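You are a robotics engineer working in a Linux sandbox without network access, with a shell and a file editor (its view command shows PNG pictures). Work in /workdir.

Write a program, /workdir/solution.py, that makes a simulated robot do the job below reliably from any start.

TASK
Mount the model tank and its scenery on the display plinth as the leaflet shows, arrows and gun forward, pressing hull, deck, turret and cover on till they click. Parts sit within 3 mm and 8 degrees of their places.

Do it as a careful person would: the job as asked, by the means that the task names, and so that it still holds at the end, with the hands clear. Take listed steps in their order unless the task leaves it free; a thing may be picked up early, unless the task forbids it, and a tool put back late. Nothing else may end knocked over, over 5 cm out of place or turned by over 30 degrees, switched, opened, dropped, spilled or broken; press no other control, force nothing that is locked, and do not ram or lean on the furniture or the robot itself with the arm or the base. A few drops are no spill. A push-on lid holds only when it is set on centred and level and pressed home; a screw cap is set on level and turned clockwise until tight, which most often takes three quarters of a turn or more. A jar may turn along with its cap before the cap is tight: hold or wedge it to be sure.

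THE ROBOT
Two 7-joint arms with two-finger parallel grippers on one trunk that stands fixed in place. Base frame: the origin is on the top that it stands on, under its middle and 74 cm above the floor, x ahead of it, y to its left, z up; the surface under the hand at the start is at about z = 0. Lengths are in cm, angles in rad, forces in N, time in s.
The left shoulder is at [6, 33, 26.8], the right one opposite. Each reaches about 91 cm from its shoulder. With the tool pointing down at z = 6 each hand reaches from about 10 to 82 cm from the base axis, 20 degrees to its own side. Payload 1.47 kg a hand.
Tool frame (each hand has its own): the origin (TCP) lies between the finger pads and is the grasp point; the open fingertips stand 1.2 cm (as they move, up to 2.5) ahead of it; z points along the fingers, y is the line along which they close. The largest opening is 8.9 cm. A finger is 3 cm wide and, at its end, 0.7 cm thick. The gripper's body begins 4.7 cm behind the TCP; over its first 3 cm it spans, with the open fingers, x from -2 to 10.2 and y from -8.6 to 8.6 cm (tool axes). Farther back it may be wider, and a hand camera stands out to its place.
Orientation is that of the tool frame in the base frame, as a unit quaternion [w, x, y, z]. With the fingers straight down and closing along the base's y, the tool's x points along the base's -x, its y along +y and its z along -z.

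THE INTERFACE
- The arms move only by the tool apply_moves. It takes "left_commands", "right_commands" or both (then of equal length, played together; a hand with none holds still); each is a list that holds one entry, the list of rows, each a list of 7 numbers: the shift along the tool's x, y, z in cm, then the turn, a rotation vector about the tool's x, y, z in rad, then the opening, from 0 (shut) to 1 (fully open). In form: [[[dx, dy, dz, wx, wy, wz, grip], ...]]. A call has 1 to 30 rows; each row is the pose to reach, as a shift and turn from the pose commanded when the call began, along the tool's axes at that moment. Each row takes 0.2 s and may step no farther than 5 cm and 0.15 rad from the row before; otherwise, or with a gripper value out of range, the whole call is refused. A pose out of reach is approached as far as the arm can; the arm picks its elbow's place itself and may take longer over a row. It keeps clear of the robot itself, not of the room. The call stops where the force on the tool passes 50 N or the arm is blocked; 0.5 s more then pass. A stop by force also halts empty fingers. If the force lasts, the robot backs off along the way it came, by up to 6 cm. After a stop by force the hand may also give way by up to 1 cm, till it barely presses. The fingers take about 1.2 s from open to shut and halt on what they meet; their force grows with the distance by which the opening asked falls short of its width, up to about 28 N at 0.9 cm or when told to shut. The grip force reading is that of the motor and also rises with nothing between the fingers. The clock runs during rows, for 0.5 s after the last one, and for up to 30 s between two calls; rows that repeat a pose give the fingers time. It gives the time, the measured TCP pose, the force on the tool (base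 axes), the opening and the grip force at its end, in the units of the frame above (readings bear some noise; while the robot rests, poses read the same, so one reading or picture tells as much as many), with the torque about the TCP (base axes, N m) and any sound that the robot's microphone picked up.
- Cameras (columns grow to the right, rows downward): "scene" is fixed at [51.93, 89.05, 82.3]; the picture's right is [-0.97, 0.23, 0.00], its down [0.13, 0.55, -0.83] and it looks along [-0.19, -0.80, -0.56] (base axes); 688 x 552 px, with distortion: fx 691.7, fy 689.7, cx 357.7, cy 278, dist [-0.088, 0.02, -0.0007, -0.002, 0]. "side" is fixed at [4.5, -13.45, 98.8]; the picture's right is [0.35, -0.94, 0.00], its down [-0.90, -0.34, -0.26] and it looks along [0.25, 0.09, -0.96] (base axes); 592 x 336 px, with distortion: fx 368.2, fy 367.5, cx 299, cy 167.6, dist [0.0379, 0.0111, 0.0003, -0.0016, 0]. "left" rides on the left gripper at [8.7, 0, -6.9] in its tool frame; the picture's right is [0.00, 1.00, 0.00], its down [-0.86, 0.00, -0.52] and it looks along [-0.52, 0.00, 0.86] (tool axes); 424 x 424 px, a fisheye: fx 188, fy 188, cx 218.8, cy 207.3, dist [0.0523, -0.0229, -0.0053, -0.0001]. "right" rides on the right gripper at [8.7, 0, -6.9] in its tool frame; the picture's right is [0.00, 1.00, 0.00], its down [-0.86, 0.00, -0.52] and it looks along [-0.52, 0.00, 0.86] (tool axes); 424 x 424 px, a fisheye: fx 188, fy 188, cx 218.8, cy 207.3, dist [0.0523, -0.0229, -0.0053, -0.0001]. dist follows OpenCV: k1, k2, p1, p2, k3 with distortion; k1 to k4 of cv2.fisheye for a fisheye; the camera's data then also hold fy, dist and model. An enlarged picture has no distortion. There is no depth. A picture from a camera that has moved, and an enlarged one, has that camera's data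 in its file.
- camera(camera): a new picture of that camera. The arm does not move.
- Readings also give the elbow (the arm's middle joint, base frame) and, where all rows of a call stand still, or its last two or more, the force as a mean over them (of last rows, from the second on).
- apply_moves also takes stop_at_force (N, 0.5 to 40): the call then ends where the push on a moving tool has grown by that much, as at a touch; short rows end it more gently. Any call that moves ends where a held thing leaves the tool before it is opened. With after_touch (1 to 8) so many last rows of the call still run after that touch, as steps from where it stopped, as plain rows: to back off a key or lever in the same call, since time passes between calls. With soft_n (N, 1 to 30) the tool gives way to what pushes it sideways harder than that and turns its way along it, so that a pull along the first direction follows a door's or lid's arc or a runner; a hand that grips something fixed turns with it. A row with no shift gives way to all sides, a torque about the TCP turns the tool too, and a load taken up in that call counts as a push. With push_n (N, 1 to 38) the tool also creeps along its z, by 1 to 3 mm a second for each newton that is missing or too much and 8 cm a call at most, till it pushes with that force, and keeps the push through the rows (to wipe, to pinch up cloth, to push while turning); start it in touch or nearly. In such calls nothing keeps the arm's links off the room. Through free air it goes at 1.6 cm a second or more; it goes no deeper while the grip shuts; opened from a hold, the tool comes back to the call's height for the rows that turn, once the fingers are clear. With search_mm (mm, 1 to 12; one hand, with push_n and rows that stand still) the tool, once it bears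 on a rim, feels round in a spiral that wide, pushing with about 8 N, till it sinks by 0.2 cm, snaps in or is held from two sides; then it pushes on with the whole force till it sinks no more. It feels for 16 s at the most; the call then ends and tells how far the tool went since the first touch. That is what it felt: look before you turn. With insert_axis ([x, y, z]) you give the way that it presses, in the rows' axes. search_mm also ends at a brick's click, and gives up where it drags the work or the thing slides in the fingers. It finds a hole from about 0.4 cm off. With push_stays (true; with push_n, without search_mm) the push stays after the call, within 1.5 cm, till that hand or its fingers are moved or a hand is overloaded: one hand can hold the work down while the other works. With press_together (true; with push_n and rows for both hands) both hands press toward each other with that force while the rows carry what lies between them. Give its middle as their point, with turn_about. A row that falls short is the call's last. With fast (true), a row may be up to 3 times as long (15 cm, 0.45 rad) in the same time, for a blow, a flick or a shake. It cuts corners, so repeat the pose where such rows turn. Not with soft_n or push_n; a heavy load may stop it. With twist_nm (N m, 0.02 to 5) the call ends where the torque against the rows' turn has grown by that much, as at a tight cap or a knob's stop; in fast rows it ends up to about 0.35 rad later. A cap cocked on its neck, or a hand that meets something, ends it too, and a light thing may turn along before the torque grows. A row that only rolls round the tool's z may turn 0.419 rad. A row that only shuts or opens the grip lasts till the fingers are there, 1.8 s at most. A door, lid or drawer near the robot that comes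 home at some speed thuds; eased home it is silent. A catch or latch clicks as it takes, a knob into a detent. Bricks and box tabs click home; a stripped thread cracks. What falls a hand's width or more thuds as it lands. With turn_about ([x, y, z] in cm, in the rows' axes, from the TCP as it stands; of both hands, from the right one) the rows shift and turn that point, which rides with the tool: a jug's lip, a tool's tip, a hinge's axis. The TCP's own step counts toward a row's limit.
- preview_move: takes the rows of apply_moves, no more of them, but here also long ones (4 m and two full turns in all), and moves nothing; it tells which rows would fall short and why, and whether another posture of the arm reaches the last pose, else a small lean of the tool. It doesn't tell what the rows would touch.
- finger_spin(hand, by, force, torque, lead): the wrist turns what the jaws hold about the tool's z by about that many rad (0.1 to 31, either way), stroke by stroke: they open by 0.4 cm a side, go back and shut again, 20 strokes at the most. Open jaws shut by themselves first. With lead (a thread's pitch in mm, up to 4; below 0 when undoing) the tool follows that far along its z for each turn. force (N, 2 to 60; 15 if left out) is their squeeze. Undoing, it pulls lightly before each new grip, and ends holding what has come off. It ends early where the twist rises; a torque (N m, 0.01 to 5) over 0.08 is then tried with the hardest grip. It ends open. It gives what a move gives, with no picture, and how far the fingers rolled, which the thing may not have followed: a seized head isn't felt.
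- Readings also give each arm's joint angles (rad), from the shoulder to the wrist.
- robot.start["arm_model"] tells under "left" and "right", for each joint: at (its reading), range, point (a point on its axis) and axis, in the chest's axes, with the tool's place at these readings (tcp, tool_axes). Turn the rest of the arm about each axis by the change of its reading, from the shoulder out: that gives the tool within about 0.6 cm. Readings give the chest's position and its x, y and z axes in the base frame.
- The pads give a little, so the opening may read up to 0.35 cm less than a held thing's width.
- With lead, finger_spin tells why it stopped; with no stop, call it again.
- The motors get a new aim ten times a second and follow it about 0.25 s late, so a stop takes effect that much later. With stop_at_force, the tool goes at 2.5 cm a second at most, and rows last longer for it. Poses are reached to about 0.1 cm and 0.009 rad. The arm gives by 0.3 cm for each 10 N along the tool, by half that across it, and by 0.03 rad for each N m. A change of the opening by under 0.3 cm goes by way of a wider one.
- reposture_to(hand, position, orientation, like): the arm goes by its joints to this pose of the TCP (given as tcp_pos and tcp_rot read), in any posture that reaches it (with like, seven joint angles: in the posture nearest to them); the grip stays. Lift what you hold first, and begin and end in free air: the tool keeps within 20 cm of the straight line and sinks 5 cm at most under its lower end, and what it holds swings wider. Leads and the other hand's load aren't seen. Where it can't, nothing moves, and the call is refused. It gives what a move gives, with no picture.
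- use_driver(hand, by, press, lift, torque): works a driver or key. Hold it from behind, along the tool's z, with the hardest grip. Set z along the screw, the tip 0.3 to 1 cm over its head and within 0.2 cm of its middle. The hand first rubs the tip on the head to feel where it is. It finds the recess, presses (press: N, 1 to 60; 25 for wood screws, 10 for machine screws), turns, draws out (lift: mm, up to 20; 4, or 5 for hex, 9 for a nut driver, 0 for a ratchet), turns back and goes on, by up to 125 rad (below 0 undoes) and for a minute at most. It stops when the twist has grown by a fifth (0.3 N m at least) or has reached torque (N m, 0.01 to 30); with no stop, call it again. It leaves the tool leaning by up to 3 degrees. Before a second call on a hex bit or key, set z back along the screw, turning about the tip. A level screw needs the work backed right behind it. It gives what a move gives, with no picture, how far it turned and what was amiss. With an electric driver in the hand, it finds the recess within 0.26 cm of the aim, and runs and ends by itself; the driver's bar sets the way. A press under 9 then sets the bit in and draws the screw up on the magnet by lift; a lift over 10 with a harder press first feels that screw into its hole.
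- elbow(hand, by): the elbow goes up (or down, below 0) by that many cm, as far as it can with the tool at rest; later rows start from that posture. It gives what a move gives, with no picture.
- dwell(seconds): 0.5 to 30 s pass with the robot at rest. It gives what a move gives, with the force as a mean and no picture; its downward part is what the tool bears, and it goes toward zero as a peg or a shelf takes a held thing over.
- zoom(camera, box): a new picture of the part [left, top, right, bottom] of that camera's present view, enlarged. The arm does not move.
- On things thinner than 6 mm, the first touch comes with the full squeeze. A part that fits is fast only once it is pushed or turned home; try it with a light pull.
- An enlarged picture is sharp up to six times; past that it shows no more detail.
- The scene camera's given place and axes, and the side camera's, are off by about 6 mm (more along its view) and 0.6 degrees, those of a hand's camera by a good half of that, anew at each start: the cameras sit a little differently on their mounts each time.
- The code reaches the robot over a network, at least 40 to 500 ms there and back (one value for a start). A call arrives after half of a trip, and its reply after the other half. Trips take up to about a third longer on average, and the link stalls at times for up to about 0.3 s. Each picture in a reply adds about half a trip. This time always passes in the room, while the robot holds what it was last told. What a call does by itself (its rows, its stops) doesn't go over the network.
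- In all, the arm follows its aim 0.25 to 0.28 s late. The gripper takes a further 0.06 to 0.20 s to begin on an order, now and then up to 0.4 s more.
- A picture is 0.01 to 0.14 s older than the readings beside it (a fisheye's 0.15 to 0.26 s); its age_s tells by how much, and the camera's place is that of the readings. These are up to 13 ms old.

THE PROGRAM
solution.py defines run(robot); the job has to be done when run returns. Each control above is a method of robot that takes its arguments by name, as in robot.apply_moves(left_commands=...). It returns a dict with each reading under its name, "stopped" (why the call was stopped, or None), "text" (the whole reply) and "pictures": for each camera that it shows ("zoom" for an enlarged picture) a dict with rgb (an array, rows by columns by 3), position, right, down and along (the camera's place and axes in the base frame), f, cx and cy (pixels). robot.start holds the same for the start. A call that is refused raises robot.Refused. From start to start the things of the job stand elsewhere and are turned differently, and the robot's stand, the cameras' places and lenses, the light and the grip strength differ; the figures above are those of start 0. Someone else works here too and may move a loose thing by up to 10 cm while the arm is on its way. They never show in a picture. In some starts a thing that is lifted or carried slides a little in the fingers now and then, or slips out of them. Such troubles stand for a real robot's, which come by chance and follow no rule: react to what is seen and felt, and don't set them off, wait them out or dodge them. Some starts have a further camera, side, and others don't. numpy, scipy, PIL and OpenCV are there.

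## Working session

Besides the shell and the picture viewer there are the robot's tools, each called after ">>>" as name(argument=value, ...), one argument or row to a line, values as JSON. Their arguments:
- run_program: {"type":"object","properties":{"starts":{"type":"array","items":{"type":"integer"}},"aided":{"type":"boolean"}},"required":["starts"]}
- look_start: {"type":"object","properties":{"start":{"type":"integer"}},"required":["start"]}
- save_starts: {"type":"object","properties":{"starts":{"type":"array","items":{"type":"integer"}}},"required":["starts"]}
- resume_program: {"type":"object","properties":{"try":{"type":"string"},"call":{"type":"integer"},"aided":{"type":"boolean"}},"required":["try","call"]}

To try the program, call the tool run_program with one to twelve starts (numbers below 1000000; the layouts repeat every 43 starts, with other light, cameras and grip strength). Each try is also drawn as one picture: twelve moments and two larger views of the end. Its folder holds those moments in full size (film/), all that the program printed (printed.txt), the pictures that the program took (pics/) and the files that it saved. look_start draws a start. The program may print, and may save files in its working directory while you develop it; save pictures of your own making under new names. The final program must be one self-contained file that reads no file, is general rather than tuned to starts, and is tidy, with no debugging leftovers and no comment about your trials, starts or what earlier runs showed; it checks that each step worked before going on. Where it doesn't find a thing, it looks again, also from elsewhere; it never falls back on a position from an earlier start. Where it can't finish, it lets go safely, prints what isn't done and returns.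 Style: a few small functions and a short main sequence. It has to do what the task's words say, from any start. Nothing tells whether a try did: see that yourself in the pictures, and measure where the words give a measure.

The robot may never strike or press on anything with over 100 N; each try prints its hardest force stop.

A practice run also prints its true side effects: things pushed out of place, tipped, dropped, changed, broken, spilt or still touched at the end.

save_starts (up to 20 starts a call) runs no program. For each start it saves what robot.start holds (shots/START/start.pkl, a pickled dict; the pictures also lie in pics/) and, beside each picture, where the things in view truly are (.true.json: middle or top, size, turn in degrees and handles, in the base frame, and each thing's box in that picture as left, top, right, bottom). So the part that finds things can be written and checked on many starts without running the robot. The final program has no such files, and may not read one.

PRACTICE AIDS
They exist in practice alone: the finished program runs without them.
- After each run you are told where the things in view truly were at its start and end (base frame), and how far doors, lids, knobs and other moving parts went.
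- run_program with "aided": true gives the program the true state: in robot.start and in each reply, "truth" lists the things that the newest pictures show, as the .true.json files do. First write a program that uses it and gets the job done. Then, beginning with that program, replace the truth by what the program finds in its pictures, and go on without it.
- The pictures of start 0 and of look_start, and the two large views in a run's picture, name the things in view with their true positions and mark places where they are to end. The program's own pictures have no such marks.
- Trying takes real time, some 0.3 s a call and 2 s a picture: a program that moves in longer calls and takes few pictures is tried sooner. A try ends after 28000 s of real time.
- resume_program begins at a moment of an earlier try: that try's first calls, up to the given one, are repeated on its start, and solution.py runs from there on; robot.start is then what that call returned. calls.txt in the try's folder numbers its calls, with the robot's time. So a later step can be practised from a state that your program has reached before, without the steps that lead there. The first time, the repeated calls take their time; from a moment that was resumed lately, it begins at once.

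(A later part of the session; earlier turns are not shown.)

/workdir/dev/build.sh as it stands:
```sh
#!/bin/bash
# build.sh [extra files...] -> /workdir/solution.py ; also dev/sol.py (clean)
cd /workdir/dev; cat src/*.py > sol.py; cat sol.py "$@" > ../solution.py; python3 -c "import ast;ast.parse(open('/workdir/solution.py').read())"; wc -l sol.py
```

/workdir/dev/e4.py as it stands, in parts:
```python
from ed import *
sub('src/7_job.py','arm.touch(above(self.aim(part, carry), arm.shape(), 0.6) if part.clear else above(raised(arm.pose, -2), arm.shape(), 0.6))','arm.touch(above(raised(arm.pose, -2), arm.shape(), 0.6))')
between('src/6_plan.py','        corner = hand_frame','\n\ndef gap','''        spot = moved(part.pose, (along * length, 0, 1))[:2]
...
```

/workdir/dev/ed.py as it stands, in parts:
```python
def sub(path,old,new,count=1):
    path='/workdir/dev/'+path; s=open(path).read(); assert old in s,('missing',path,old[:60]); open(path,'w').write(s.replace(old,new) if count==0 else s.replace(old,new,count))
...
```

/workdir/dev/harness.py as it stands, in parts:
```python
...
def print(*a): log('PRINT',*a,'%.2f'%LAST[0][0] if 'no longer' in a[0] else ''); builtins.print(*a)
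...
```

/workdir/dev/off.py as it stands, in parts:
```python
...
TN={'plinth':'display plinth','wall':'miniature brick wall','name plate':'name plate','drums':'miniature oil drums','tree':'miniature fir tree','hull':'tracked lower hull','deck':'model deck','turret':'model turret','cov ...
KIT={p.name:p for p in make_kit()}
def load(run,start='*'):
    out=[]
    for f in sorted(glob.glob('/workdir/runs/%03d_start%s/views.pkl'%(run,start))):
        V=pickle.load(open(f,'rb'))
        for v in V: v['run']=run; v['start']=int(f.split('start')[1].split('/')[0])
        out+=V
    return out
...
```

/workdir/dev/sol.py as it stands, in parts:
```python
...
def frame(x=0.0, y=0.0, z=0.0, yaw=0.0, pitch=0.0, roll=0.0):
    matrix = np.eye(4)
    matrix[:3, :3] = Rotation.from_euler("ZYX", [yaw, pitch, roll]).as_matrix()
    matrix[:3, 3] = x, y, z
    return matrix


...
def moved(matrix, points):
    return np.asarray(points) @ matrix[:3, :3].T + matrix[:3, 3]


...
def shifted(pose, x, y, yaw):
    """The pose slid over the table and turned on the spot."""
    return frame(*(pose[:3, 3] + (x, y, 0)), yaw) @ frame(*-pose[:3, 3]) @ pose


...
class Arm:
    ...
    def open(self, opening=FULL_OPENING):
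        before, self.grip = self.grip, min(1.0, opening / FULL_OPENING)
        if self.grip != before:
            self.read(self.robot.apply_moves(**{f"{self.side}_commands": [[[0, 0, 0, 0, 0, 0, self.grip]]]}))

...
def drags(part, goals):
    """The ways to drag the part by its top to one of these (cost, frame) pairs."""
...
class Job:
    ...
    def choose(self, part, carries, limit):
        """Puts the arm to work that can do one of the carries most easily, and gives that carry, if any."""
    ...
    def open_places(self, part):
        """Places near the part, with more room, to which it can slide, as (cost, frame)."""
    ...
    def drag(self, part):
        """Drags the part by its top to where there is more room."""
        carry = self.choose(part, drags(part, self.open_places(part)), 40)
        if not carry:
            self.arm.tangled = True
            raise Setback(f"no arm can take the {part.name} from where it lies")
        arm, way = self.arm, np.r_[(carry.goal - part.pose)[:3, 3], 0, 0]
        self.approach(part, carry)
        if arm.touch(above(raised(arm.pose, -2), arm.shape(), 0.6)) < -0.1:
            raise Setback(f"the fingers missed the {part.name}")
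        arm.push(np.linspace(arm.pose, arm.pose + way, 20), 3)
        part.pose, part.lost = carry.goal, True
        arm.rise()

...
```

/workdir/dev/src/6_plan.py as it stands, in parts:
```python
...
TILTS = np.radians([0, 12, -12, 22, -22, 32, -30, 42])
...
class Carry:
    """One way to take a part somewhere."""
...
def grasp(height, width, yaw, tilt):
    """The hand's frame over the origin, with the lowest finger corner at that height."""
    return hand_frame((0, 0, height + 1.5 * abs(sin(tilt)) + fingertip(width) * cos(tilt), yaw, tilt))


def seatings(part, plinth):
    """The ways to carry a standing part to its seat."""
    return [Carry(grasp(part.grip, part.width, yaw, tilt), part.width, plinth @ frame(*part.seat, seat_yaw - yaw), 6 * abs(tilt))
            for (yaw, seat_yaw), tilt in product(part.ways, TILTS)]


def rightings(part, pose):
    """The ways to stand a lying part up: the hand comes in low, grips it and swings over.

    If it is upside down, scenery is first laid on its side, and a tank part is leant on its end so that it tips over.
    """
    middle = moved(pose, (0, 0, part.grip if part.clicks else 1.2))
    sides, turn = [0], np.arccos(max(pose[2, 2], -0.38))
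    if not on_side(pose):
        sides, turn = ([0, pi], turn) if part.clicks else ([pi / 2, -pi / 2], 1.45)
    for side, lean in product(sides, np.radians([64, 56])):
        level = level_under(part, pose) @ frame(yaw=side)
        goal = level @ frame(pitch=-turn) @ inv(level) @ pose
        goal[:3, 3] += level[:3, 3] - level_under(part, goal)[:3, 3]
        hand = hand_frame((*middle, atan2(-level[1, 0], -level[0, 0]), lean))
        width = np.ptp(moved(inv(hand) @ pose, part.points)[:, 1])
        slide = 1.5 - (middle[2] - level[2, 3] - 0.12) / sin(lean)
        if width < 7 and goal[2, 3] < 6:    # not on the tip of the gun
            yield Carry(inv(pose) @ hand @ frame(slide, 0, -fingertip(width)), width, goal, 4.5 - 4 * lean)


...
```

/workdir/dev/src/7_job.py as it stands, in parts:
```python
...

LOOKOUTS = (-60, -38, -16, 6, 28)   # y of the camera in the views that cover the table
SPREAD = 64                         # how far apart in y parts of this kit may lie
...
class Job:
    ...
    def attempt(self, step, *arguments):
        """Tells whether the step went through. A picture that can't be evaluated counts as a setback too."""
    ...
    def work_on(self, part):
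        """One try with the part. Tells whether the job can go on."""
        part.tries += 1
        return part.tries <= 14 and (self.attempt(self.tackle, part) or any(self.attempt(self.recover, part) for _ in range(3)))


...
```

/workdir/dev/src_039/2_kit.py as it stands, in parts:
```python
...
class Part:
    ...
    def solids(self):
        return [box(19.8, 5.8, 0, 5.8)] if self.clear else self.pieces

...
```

```bash
cd /workdir/dev; ./build.sh; head -20 layouts.py; ls ../shots | wc -l
```

```text
1353 sol.py

LAYOUTS={0: {'plinth': [29.6, -13.4], 'wall': [33.8, 7.0], 'name plate': [43.3, -4.6], 'drums': [19.9, -2.7], 'tree': [48.4, -7.3], 'hull': [8.2, -18.5], 'deck': [22.1, -27.9], 'turret': [43.6, -27.7], 'cover': [18.4, 11.4]}, 1: {'plinth': [15.2, -11.3], 'wall': [42.4, -27.4], 'name plate': [46.4, -36.4], 'drums': [30.8, -1.8], 'tree': [29.2, -8.9], 'hull': [24.6, -32.4], 'deck': [37.1, -25.6], 'turret': [42.8, -13.0], 'cover': [29.2, 21.3]}, 2: {'plinth': [19.4, -0.6], 'wall': [10.5, -21.1], 'name plate': [42.6, -13.5], 'drums': [37.1, -14.3], 'tree': [50.0, -14.1], 'hull': [22.8, -22.6], 'deck': [37.5, -22.7], 'turret': [28.6, -11.7], 'cover': [30.8, 21.2]}, 3: {'plinth': [18.0, -11.3], 'wall': [40.2, -36.6], 'name plate': [35.9, 14.4], 'drums': [36.3, -30.4], 'tree': [34.3, -3.7], 'hull': [20.2, -29.2], 'deck': [32.9, -13.5], 'turret': [44.3, -18.9], 'cover': [19.4, 18.0]}, 4: {'plinth': [28.6, -8.7], 'wall': [25.2, 6.1], 'name plate': [38.8, -9.0], 'drums': [37.9, 1.6], 'tree': [20.9, -13.0], 'hull': [19.3, -23.6], 'deck': [32.6, -26.7], 'turret': [46.2, -12.5], 'cover': [43.1, 19.9]}, 5: {'plinth': [30.7, -9.5], 'wall': [39.8, 3.3], 'name plate': [27.6, -28.7], 'drums': [48.3, 9.1], 'tree': [46.4, -20.8], 'hull': [20.5, -25.5], 'deck': [36.5, -27.7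], 'turret': [47.0, -32.3], 'cover': [27.1, 22.0]}, 6: {'plinth': [21.7, -1.9], 'wall': [31.1, 6.9], 'name plate': [34.7, -5.8], 'drums': [45.1, -36.5], 'tree': [37.1, 10.4], 'hull': [37.7, -15.6], 'deck': [37.2, -31.9], 'turret': [6.6, -13.6], 'cover': [31.0, 19.8]}, 7: {'plinth': [28.7, 26.8], 'wall': [48.9, -7.8], 'name plate': [26.8, -7.1], 'drums': [37.8, -6.6], 'tree': [17.0, -5.4], 'hull': [15.6, -18.9], 'deck': [31.5, -20.6], 'turret': [47.6, -25.1], 'cover': [37.1, 8.4]}, 8: {'plinth': [27.2, -6.6], 'wall': [45.6, 15.1], 'name plate': [43.7, 5.4], 'drums': [50.4, 4.9], 'tree': [34.2, 16.3], 'hull': [34.4, -22.9], 'deck': [38.7, -9.1], 'turret': [39.6, -34.0], 'cover': [30.0, 9.1]}, 9: {'plinth': [17.6, -6.8], 'wall': [35.1, 1.1], 'name plate': [23.3, -16.9], 'drums': [29.7, -13.8], 'tree': [27.2, 3.1], 'hull': [28.5, -27.2], 'deck': [45.6, -7.4], 'turret': [44.7, -26.4], 'cover': [28.9, 12.4]}, 10: {'plinth': [29.1, 2.0], 'wall': [31.3, -10.8], 'name plate': [29.5, -19.5], 'drums': [42.6, -9.3], 'tree': [27.2, -25.7], 'hull': [56.2, -33.1], 'deck': [39.9, -19.1], 'turret': [43.9, -34.0], 'cover': [39.8, 18.6]}, 11: {'plinth': [21.3, -3.7], 'wall': [35.3, -36.5], 'name plate': [27.7, 8.4], 'drums': [36.5, -10.7], 'tree': [36.4, 6.2], 'hull': [26.9, -26.3], 'deck': [45.7, -14.7], 'turret': [47.4, -32.0], 'cover': [36.6, 17.5]}, 12: {'plinth': [32.5, -25.9], 'wall': [48.7, -28.1], 'name plate': [39.3, -43.4], 'drums': [24.0, 2.6], 'tree': [21.1, -18.3], 'hull': [16.6, -46.6], 'deck': [43.2, -35.0], 'turret': [29.6, -42.3], 'cover': [35.1, -8.5]}, 13: {'plinth': [18.8, 2.3], 'wall': [42.8, -32.5], 'name plate': [43.2, -3.8], 'drums': [27.7, 17.6], 'tree': [25.7, -7.1], 'hull': [6.1, -23.7], 'deck': [27.3, -24.2], 'turret': [30.1, -13.6], 'cover': [38.2, 12.8]}, 14: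 {'plinth': [21.5, -11.1], 'wall': [36.4, -25.2], 'name plate': [49.5, -35.2], 'drums': [47.9, -30.6], 'tree': [50.3, -12.2], 'hull': [24.1, -24.4], 'deck': [52.9, -44.1], 'turret': [35.1, -35.2], 'cover': [27.3, 10.2]}, 15: {'plinth': [27.2, -30.2], 'wall': [54.3, -64.5], 'name plate': [24.5, -42.6], 'drums': [39.9, -44.5], 'tree': [45.7, -41.6], 'hull': [11.5, -46.6], 'deck': [38.7, -59.6], 'turret': [9.5, -63.5], 'cover': [34.0, -11.6]}, 16: {'plinth': [17.9, -11.0], 'wall': [34.8, -10.9], 'name plate': [42.1, -10.7], 'drums': [33.7, -21.8], 'tree': [31.7, -16.4], 'hull': [22.3, -23.5], 'deck': [34.8, -29.5], 'turret': [45.6, -30.2], 'cover': [26.6, 10.5]}, 17: {'plinth': [30.7, -21.1], 'wall': [38.4, -37.8], 'name plate': [38.5, -44.6], 'drums': [48.8, -24.3], 'tree': [31.2, -29.0], 'hull': [28.6, -50.3], 'deck': [48.2, -51.9], 'turret': [15.1, -46.9], 'cover': [31.2, -1.2]}, 18: {'plinth': [29.2, -6.4], 'wall': [42.7, -17.8], 'name plate': [41.7, -27.7], 'drums': [41.2, -40.5], 'tree': [45.8, -1.7], 'hull': [20.5, -30.1], 'deck': [22.9, -20.7], 'turret': [35.1, -36.0], 'cover': [28.0, 9.9]}, 19: {'plinth': [27.6, -37.1], 'wall': [49.4, -64.9], 'name plate': [42.8, -21.0], 'drums': [44.2, -63.3], 'tree': [48.8, -39.9], 'hull': [24.1, -49.2], 'deck': [17.1, -62.8], 'turret': [34.2, -71.2], 'cover': [19.1, -17.5]}, 20: {'plinth': [24.4, -7.6], 'wall': [42.6, -20.4], 'name plate': [37.7, -21.2], 'drums': [49.2, -20.9], 'tree': [27.3, -30.2], 'hull': [16.0, -21.0], 'deck': [39.2, -8.1], 'turret': [52.9, -33.8], 'cover': [39.8, 8.9]}, 21: {'plinth': [21.9, -31.7], 'wall': [43.1, -44.9], 'name plate': [24.3, -52.6], 'drums': [49.2, -47.8], 'tree': [42.7, -13.2], 'hull': [12.9, -50.8], 'deck': [36.4, -33.1], 'turret': [32.4, -48.3], 'cover': [33.4, -9.0]}, 22: {'plinth': [27.4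, -3.2], 'wall': [44.0, -7.1], 'name plate': [19.6, -7.1], 'drums': [42.3, -22.5], 'tree': [48.2, 17.4], 'hull': [18.3, -26.1], 'deck': [30.1, -31.2], 'turret': [47.2, -32.2], 'cover': [29.8, 23.0]}, 23: {'plinth': [20.8, -3.7], 'wall': [45.7, -15.1], 'name plate': [32.3, -11.4], 'drums': [13.0, -9.6], 'tree': [42.2, -3.6], 'hull': [25.7, -30.2], 'deck': [34.4, -19.9], 'turret': [38.8, -29.9], 'cover': [25.8, 18.1]}, 24: {'plinth': [24.5, -22.4], 'wall': [34.5, -18.7], 'name plate': [37.2, -6.9], 'drums': [14.1, 20.9], 'tree': [32.3, -12.1], 'hull': [0.2, -17.2], 'deck': [12.3, -21.7], 'turret': [43.1, -33.2], 'cover': [27.8, 13.7]}, 25: {'plinth': [15.1, -17.3], 'wall': [24.5, -26.6], 'name plate': [48.0, -11.0], 'drums': [39.9, -14.9], 'tree': [32.2, -7.3], 'hull': [20.8, -39.7], 'deck': [43.9, -24.0], 'turret': [39.4, -36.2], 'cover': [35.5, 2.8]}, 26: {'plinth': [30.4, -12.3], 'wall': [23.4, -20.9], 'name plate': [10.7, -22.0], 'drums': [31.8, 2.8], 'tree': [38.4, -18.2], 'hull': [31.2, -30.1], 'deck': [16.6, -10.8], 'turret': [46.1, -15.7], 'cover': [29.7, 22.0]}, 27: {'plinth': [34.9, -33.0], 'wall': [43.0, -50.9], 'name plate': [9.9, -61.3], 'drums': [37.6, -45.6], 'tree': [44.2, -15.4], 'hull': [48.5, -59.3], 'deck': [18.1, -48.0], 'turret': [33.8, -63.6], 'cover': [31.0, -14.8]}, 28: {'plinth': [26.3, -7.4], 'wall': [39.0, 4.6], 'name plate': [12.1, -12.7], 'drums': [27.3, 4.5], 'tree': [45.9, -5.0], 'hull': [20.6, -31.7], 'deck': [27.6, -32.3], 'turret': [45.0, -25.9], 'cover': [36.4, 18.7]}, 29: {'plinth': [30.6, -10.9], 'wall': [22.5, -1.7], 'name plate': [46.1, 11.1], 'drums': [46.5, -22.1], 'tree': [17.2, -22.2], 'hull': [25.4, -30.7], 'deck': [35.2, -32.9], 'turret': [41.2, -17.3], 'cover': [27.3, 12.6]}, 30: {'plinth': [12.8, -16.0], 'wall': [33.4, -25.5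], 'name plate': [41.8, -33.4], 'drums': [46.5, -25.3], 'tree': [19.6, -17.0], 'hull': [27.4, -37.7], 'deck': [16.1, -35.3], 'turret': [26.7, -45.1], 'cover': [32.3, 13.9]}, 31: {'plinth': [32.0, -0.3], 'wall': [30.0, -21.2], 'name plate': [38.4, -10.1], 'drums': [49.0, -10.7], 'tree': [46.0, 8.4], 'hull': [21.3, -31.5], 'deck': [22.2, -10.5], 'turret': [38.2, -21.8], 'cover': [28.5, 18.3]}, 32: {'plinth': [37.7, -16.8], 'wall': [24.9, 3.5], 'name plate': [47.4, -0.2], 'drums': [28.3, -7.8], 'tree': [19.9, -7.5], 'hull': [33.9, -34.1], 'deck': [11.7, -19.6], 'turret': [56.4, -37.4], 'cover': [35.4, 17.6]}, 33: {'plinth': [21.9, -2.0], 'wall': [39.2, 4.1], 'name plate': [15.0, -25.4], 'drums': [22.3, 18.6], 'tree': [32.8, -18.8], 'hull': [18.7, -15.5], 'deck': [35.0, -13.0], 'turret': [44.2, -33.6], 'cover': [30.7, 12.2]}, 34: {'plinth': [28.6, -2.8], 'wall': [43.4, -27.2], 'name plate': [31.5, -15.7], 'drums': [42.0, -10.2], 'tree': [46.9, 17.8], 'hull': [21.1, -30.8], 'deck': [29.9, -26.7], 'turret': [17.5, -17.1], 'cover': [39.2, 10.0]}, 35: {'plinth': [20.7, -25.8], 'wall': [41.8, -28.7], 'name plate': [46.1, -48.1], 'drums': [33.3, -30.2], 'tree': [49.2, -17.8], 'hull': [17.3, -45.8], 'deck': [31.2, -49.9], 'turret': [13.5, -55.3], 'cover': [33.6, -6.9]}, 36: {'plinth': [17.4, -2.4], 'wall': [30.4, -11.3], 'name plate': [40.4, -5.5], 'drums': [33.7, -16.1], 'tree': [34.4, -2.1], 'hull': [20.9, -31.5], 'deck': [28.1, -20.5], 'turret': [45.0, -14.6], 'cover': [39.8, 19.3]}, 37: {'plinth': [26.1, -1.0], 'wall': [19.6, 8.2], 'name plate': [29.6, -11.7], 'drums': [23.9, -9.3], 'tree': [39.8, -15.4], 'hull': [16.3, -17.8], 'deck': [45.0, -17.4], 'turret': [33.2, -36.5], 'cover': [32.1, 16.3]}, 38: {'plinth': [25.5, -1.1], 'wall': [18.0, -3.5], 'name plate': [37.6, -9.0], 'drums':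 [41.2, -16.3], 'tree': [32.6, -12.0], 'hull': [31.6, -25.0], 'deck': [22.9, -29.0], 'turret': [36.9, -36.4], 'cover': [44.6, 0.8]}, 39: {'plinth': [16.7, -10.7], 'wall': [28.7, -20.9], 'name plate': [36.5, 11.2], 'drums': [33.3, -3.1], 'tree': [30.0, 8.0], 'hull': [25.9, -31.9], 'deck': [40.1, -26.1], 'turret': [38.9, -9.1], 'cover': [22.6, 17.9]}, 40: {'plinth': [26.5, 23.1], 'wall': [11.0, -14.3], 'name plate': [22.7, -21.8], 'drums': [38.1, -8.7], 'tree': [29.9, -20.1], 'hull': [45.0, -19.3], 'deck': [23.4, -8.4], 'turret': [33.8, -31.9], 'cover': [38.6, 8.5]}, 41: {'plinth': [17.2, 1.5], 'wall': [41.9, -26.5], 'name plate': [29.2, -24.0], 'drums': [9.2, -19.3], 'tree': [25.9, -31.4], 'hull': [35.8, -5.4], 'deck': [16.4, -15.1], 'turret': [31.3, -37.8], 'cover': [22.9, 17.5]}, 42: {'plinth': [28.2, -47.6], 'wall': [20.1, -36.7], 'name plate': [49.7, -57.2], 'drums': [36.4, -51.9], 'tree': [36.1, -47.3], 'hull': [8.3, -63.7], 'deck': [19.5, -53.8], 'turret': [42.6, -66.2], 'cover': [41.9, -24.4]}}
def layout(): return min(LAYOUTS,key=lambda s:np.median([norm(np.subtract(c,TRUTH[TN[k]]["centre"][:2])) for k,c in LAYOUTS[s].items() if TN[k] in TRUTH]))
43
```

```bash
cd /workdir/dev; cat > z4.py <<'E'
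from off import *
import json,collections
rng=np.random.default_rng(0); C=np.array([7.3,-32.7]); n=0; bad=collections.Counter(); bad2=collections.Counter(); near=collections.Counter()
for d in glob.glob('/workdir/shots/*'):
    T={}
    for f in glob.glob(d+'/pics/*.true.json'):
        o=json.load(open(f)); o=o if isinstance(o,list) else o.get('things',o)
        for t in o: T[t['name']]=t
    for name,p in KIT.items():
        t=T.get(TN[name])
        if not t or name=='plinth': continue
        P=frame(*t['centre'][:2],0,np.radians(t['yaw']))@frame({'hull':.08,'turret':2.9}.get(name,0))
        L,W=np.ptp(p.solids[0],axis=0)[:2]
        for k in range(200):
            a,r=rng.uniform(0,2*pi),rng.uniform(4,10); Q=shifted(P,r*cos(a),r*sin(a),rng.uniform(-.4,.4))
            if norm(moved(Q,p.spots)[:,:2]-(6,-33),axis=1).min()<4.3: continue
            n+=1
            r1=norm(moved(Q,[(x*L,0,0) for x in(-.33,0,.33)])[:,:2]-C,axis=1).max()
            r2=norm(moved(Q,[(x*L,y*W,0) for x in(-.4,.4) for y in (-.4,.4)])[:,:2]-C,axis=1).max()
            near[name]+=norm(Q[:2,3]-C)<11; bad[name]+=r1<9.8; bad2[name]+=r2<8.7
print(n,*[(round(100*sum(b.values())/n,2),{k:int(v) for k,v in b.items() if v}) for b in (near,bad,bad2)],sep='\n')
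E
python3 z4.py; cd /workdir/runs; for r in 068 076 077 078 095; do echo $r $(ls -d ${r}_* | wc -l) $(grep -l "did not show" ${r}_*/printed.txt | wc -l); done;  cat 0[5-9]?_start[1-9][0-9][0-9]*/printed.txt | grep "did not show" | sort | uniq -c; ls -d 0[5-9]?_start[1-9][0-9][0-9]* | wc -l
```

```text
68329
(np.float64(1.96), {'wall': 152, 'name plate': 117, 'drums': 62, 'tree': 52, 'hull': 698, 'deck': 195, 'turret': 66})
(np.float64(0.6), {'wall': 93, 'name plate': 58, 'drums': 47, 'tree': 25, 'hull': 128, 'deck': 35, 'turret': 22})
(np.float64(0.19), {'wall': 47, 'name plate': 31, 'drums': 28, 'tree': 15, 'hull': 7, 'deck': 1, 'turret': 2})
068 12 3
076 4 2
077 4 1
078 12 3
095 12 2
      7 Setback: the cover did not show at the expected place.
      7 Setback: the deck did not show at the expected place.
      8 Setback: the drums did not show at the expected place.
      9 Setback: the hull did not show at the expected place.
      4 Setback: the plinth did not show at the expected place.
      1 Setback: the tree did not show at the expected place.
      3 Setback: the turret did not show at the expected place.
146
```

```bash
cd /workdir/dev; cat > e1.py <<'E'
from ed import *
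sub('src/7_job.py','''        carry = self.choose(part, drags(part, self.open_places(part)), 40)
''','''        goals = self.open_places(part)
        carry = self.choose(part, drags(part, goals), goals[0][0] + 38)
''')
E
python3 e1.py; ./build.sh; awk 'length>126 {print FILENAME": "FNR": "length}' src/*.py; cat src/3_vision.py; grep -n "#" sol.py | grep -v "^[0-9]*:# ---" | sed 's/.*# /# /' | tr '\n' '|' | cut -c1-200 >/dev/null
```

```text
1354 sol.py
src/6_plan.py: 48: 129
src/7_job.py: 494: 128
# ---------------------------------------------------------------- measuring by outline

MOUNT = np.array([[0, -0.8557, -0.5175, 8.673], [1, 0, 0, 0], [0, -0.5175, 0.8557, -6.917], [0, 0, 0, 1]])
CAST = (0.96, 0.99, 1)  # the table's hue beside white


def project(lens, camera, points):
    seen = (points - camera[:3, 3]) @ camera[:3, :3]
    if lens.get("model") == "fisheye":
        off_axis = np.hypot(seen[..., :1], seen[..., 1:2]) + 1e-9
        angle = np.arctan2(off_axis, seen[..., 2:])
        scale = angle * np.polyval([*lens["dist"][::-1], 1], angle ** 2) / off_axis
    else:
        scale = 1 / np.maximum(seen[..., 2:], 0.5)
    return seen[..., :2] * scale * lens["f"] + [lens["cx"], lens["cy"]]


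def zoom_box(lens, camera, points):
    """The box in the fisheye picture whose enlargement, which is free of distortion, shows the points."""
    rays = np.clip(project(dict(f=1, cx=0, cy=0), camera, points), (-1.6, -1.4), (1.6, 0.8))
    middle, half = (rays.min(0) + rays.max(0)) / 2, max(0.19, np.ptp(rays, axis=0).max() / 2 + 0.08)
    square = np.array([[(middle[0] + x, middle[1] + y, 1) for x in (-half, half)] for y in (-half, half)])
    corners = project(lens, np.eye(4), square)
    edges = corners[:, 0, 0].max(), corners[0, :, 1].max(), corners[:, 1, 0].min(), corners[1, :, 1].min()
    return [int(edge) for edge in np.clip(np.add(edges, (-2, -2, 3, 3)), 0, lens["rgb"].shape[0] - 1)]


class View:
    """A picture of a hand's camera, with a mask of what is hidden in it and a drawing of what is expected."""

    def __init__(self, picture, white, mount_error):
        self.picture, self.mount_error = picture, mount_error
        self.rgb = (picture["rgb"] / white / CAST).astype(np.float32)
        self.nominal = np.eye(4)
        self.nominal[:3] = np.transpose([picture[key] for key in ("right", "down", "along", "position")])
        self.eye, self.hand = self.nominal[:3, 3], self.nominal @ inv(MOUNT)
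        self.hidden, self.backdrop = np.zeros(self.rgb.shape[:2], np.uint8), np.ones_like(self.rgb)
        if picture.get("model") == "fisheye":
            self.hidden = cv2.dilate(cv2.erode(np.uint8(picture["rgb"].max(2) < 12), np.ones((5, 5))), np.ones((15, 15)))

    def hide(self, pieces):
        self.hidden |= cv2.dilate(self.mask(pieces), np.ones((15, 15)))

    def project(self, points):
        return project(self.picture, self.nominal @ nudge(self.mount_error), points)

    def mask(self, pieces):
        mask = np.zeros(self.rgb.shape[:2], np.uint8)
        for piece in pieces:
            fill(mask, self.project(piece), 1)
        return mask


def fill(image, pixels, value):
    cv2.fillConvexPoly(image, cv2.convexHull(np.round(pixels * 16).astype(np.int32)), value, shift=4)


def outline(view, part, pose):
    """Points of the part that lie on its visible outline, with their outward directions in the picture."""
    points, normals = [], []
    for piece in part.pieces:
        pixels = view.project(moved(pose, piece))
        corners = cv2.convexHull(pixels.astype(np.float32), returnPoints=False).ravel()
        for i, j in zip(corners, np.roll(corners, -1)):
            side = pixels[j] - pixels[i]
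            count = int(np.clip(norm(side) / 3, 1, 300))
            points.extend(piece[i] + np.outer((np.arange(count) + 0.5) / count, piece[j] - piece[i]))
            normals.extend([side[::-1] * [1, -1] / (norm(side) + 1e-9)] * count)
    points, normals = np.array(points), np.array(normals)
    covered = view.mask([moved(pose, piece) for piece in part.pieces]) | view.hidden
    covered = np.pad(covered[5:-5, 5:-5], 5, constant_values=1)
    beside = view.project(moved(pose, points)) + 2 * normals
    visible = map_coordinates(covered, beside.T[::-1], order=0, cval=1) == 0
    return points[visible], normals[visible]


def nearest_edges(view, part, pose, reach):
    """Pairs the outline with the edges within `reach` pixels, and tells which of those are distinct."""
    points, normals = outline(view, part, pose)
    if len(points) < 20:
        raise Setback(f"the {part.name} went out of sight")
    contrast = cv2.GaussianBlur(view.rgb, (0, 0), 0.7)
    contrast = (np.log(0.2 + contrast) if reach > 3 else contrast) @ part.tint   # the log hides shading but shifts edges
    steps = np.arange(-reach - 3, reach + 3.1, 0.5)
    pixels = view.project(moved(pose, points))
    lines = pixels[:, None] + steps[:, None] * normals[:, None]
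    fall = -gaussian_filter1d(map_coordinates(contrast, lines.T[::-1], order=1, mode="nearest").T, 2, order=1)
    peak = (fall * np.exp(-0.5 * (steps / reach) ** 2))[:, 6:-6].argmax(1) + 6
    before, at, after = (fall[np.arange(len(peak)), peak + i] for i in (-1, 0, 1))
    offset = steps[peak] + np.clip(0.25 * (before - after) / np.minimum(before - 2 * at + after, -1e-9), -0.5, 0.5)
    distinct = (at > np.maximum(before, after)) & (at > max(0.006, 0.25 * np.median(at)))
    return points, normals, pixels + offset[:, None] * normals, distinct


def misfit(view, pose, edges):
    points, normals, pixels, distinct = edges
    return ((view.project(moved(pose, points)) - pixels) * normals).sum(1)[distinct]


def shifted(pose, x, y, yaw):
    """The pose slid over the table and turned on the spot."""
    return frame(*(pose[:3, 3] + (x, y, 0)), yaw) @ frame(*-pose[:3, 3]) @ pose


def solve(errors, count, reach):
    """The small amounts that do away with most of the errors; those that are far out count little."""
    def softened(amounts):
        sizes = errors(amounts) / scale
        return np.r_[scale * np.sign(sizes) * np.sqrt(np.log1p(sizes ** 2)), 10 * amounts]

    scale = max(0.7, reach / 4)
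    return least_squares(softened, np.zeros(count), x_scale="jac", max_nfev=15).x


def fit(view, part, pose):
    """The pose near the given one at which the part's outline lies on the picture's edges."""
    pixels_per_cm = view.picture["f"] / norm(pose[:3, 3] - view.eye)
    for reach in np.geomspace(np.clip(0.3 * pixels_per_cm, 6, 16), 3, 4).round():
        edges = nearest_edges(view, part, pose, reach)
        pose = shifted(pose, *solve(lambda x: misfit(view, shifted(pose, *x), edges), 3, reach))
    return pose


def support(view, part, pose):
    """The share of the outline that the picture bears out."""
    edges = nearest_edges(view, part, pose, 4)
    return (abs(misfit(view, pose, edges)) < 2).sum() / len(edges[0])


def fit_mount(views, part, pose):
    """Finds a part's pose together with the mount error that several views of it share."""
    mount_error = views[0].mount_error
    for reach in (24, 14, 8, 5, 3):
        edges = [nearest_edges(view, part, pose, reach) for view in views]
        so_far = mount_error.copy()

        def errors(x):
            mount_error[:] = so_far + x[3:]
            trial = shifted(pose, *x[:3])
            return np.concatenate([*map(misfit, views, [trial] * len(views), edges), mount_error[3:] / 0.005])

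        amounts = solve(errors, 9, reach)
        mount_error[:] = so_far + amounts[3:]
        pose = shifted(pose, *amounts[:3])
    return pose
```

```bash
cd /workdir/dev; cat > e1.py <<'E'
from ed import *
sub('src/6_plan.py','''    If it is upside down, scenery is first laid on its side, and a tank part is leant on its end so that it tips over.
''','''    Scenery that is upside down is first laid on its side; a tank part is leant on its end and tips onto its foot.
''')
sub('src/6_plan.py','''    return [Carry(grasp(part.grip, part.width, yaw, tilt), part.width, plinth @ frame(*part.seat, seat_yaw - yaw), 6 * abs(tilt))
            for (yaw, seat_yaw), tilt in product(part.ways, TILTS)]''','''    return [Carry(grasp(part.grip, part.width, yaw, tilt), part.width, plinth @ frame(*part.seat, seat_yaw - yaw),
                  6 * abs(tilt)) for (yaw, seat_yaw), tilt in product(part.ways, TILTS)]''')
sub('src/7_job.py','''        return part.tries <= 14 and (self.attempt(self.tackle, part) or any(self.attempt(self.recover, part) for _ in range(3)))
''','''        if part.tries > MOST_TRIES:
            return False
        return self.attempt(self.tackle, part) or any(self.attempt(self.recover, part) for _ in range(3))
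''')
sub('src/7_job.py','''LOOKOUTS = (-60''','''MOST_TRIES = 14                     # with any one part
LOOKOUTS = (-60''')
E
python3 e1.py; ./build.sh; cp -r src src_098; md5sum ../solution.py
```

```text
1357 sol.py
25f08b1f25a17cdcb50beb16205d4b5e  ../solution.py
```

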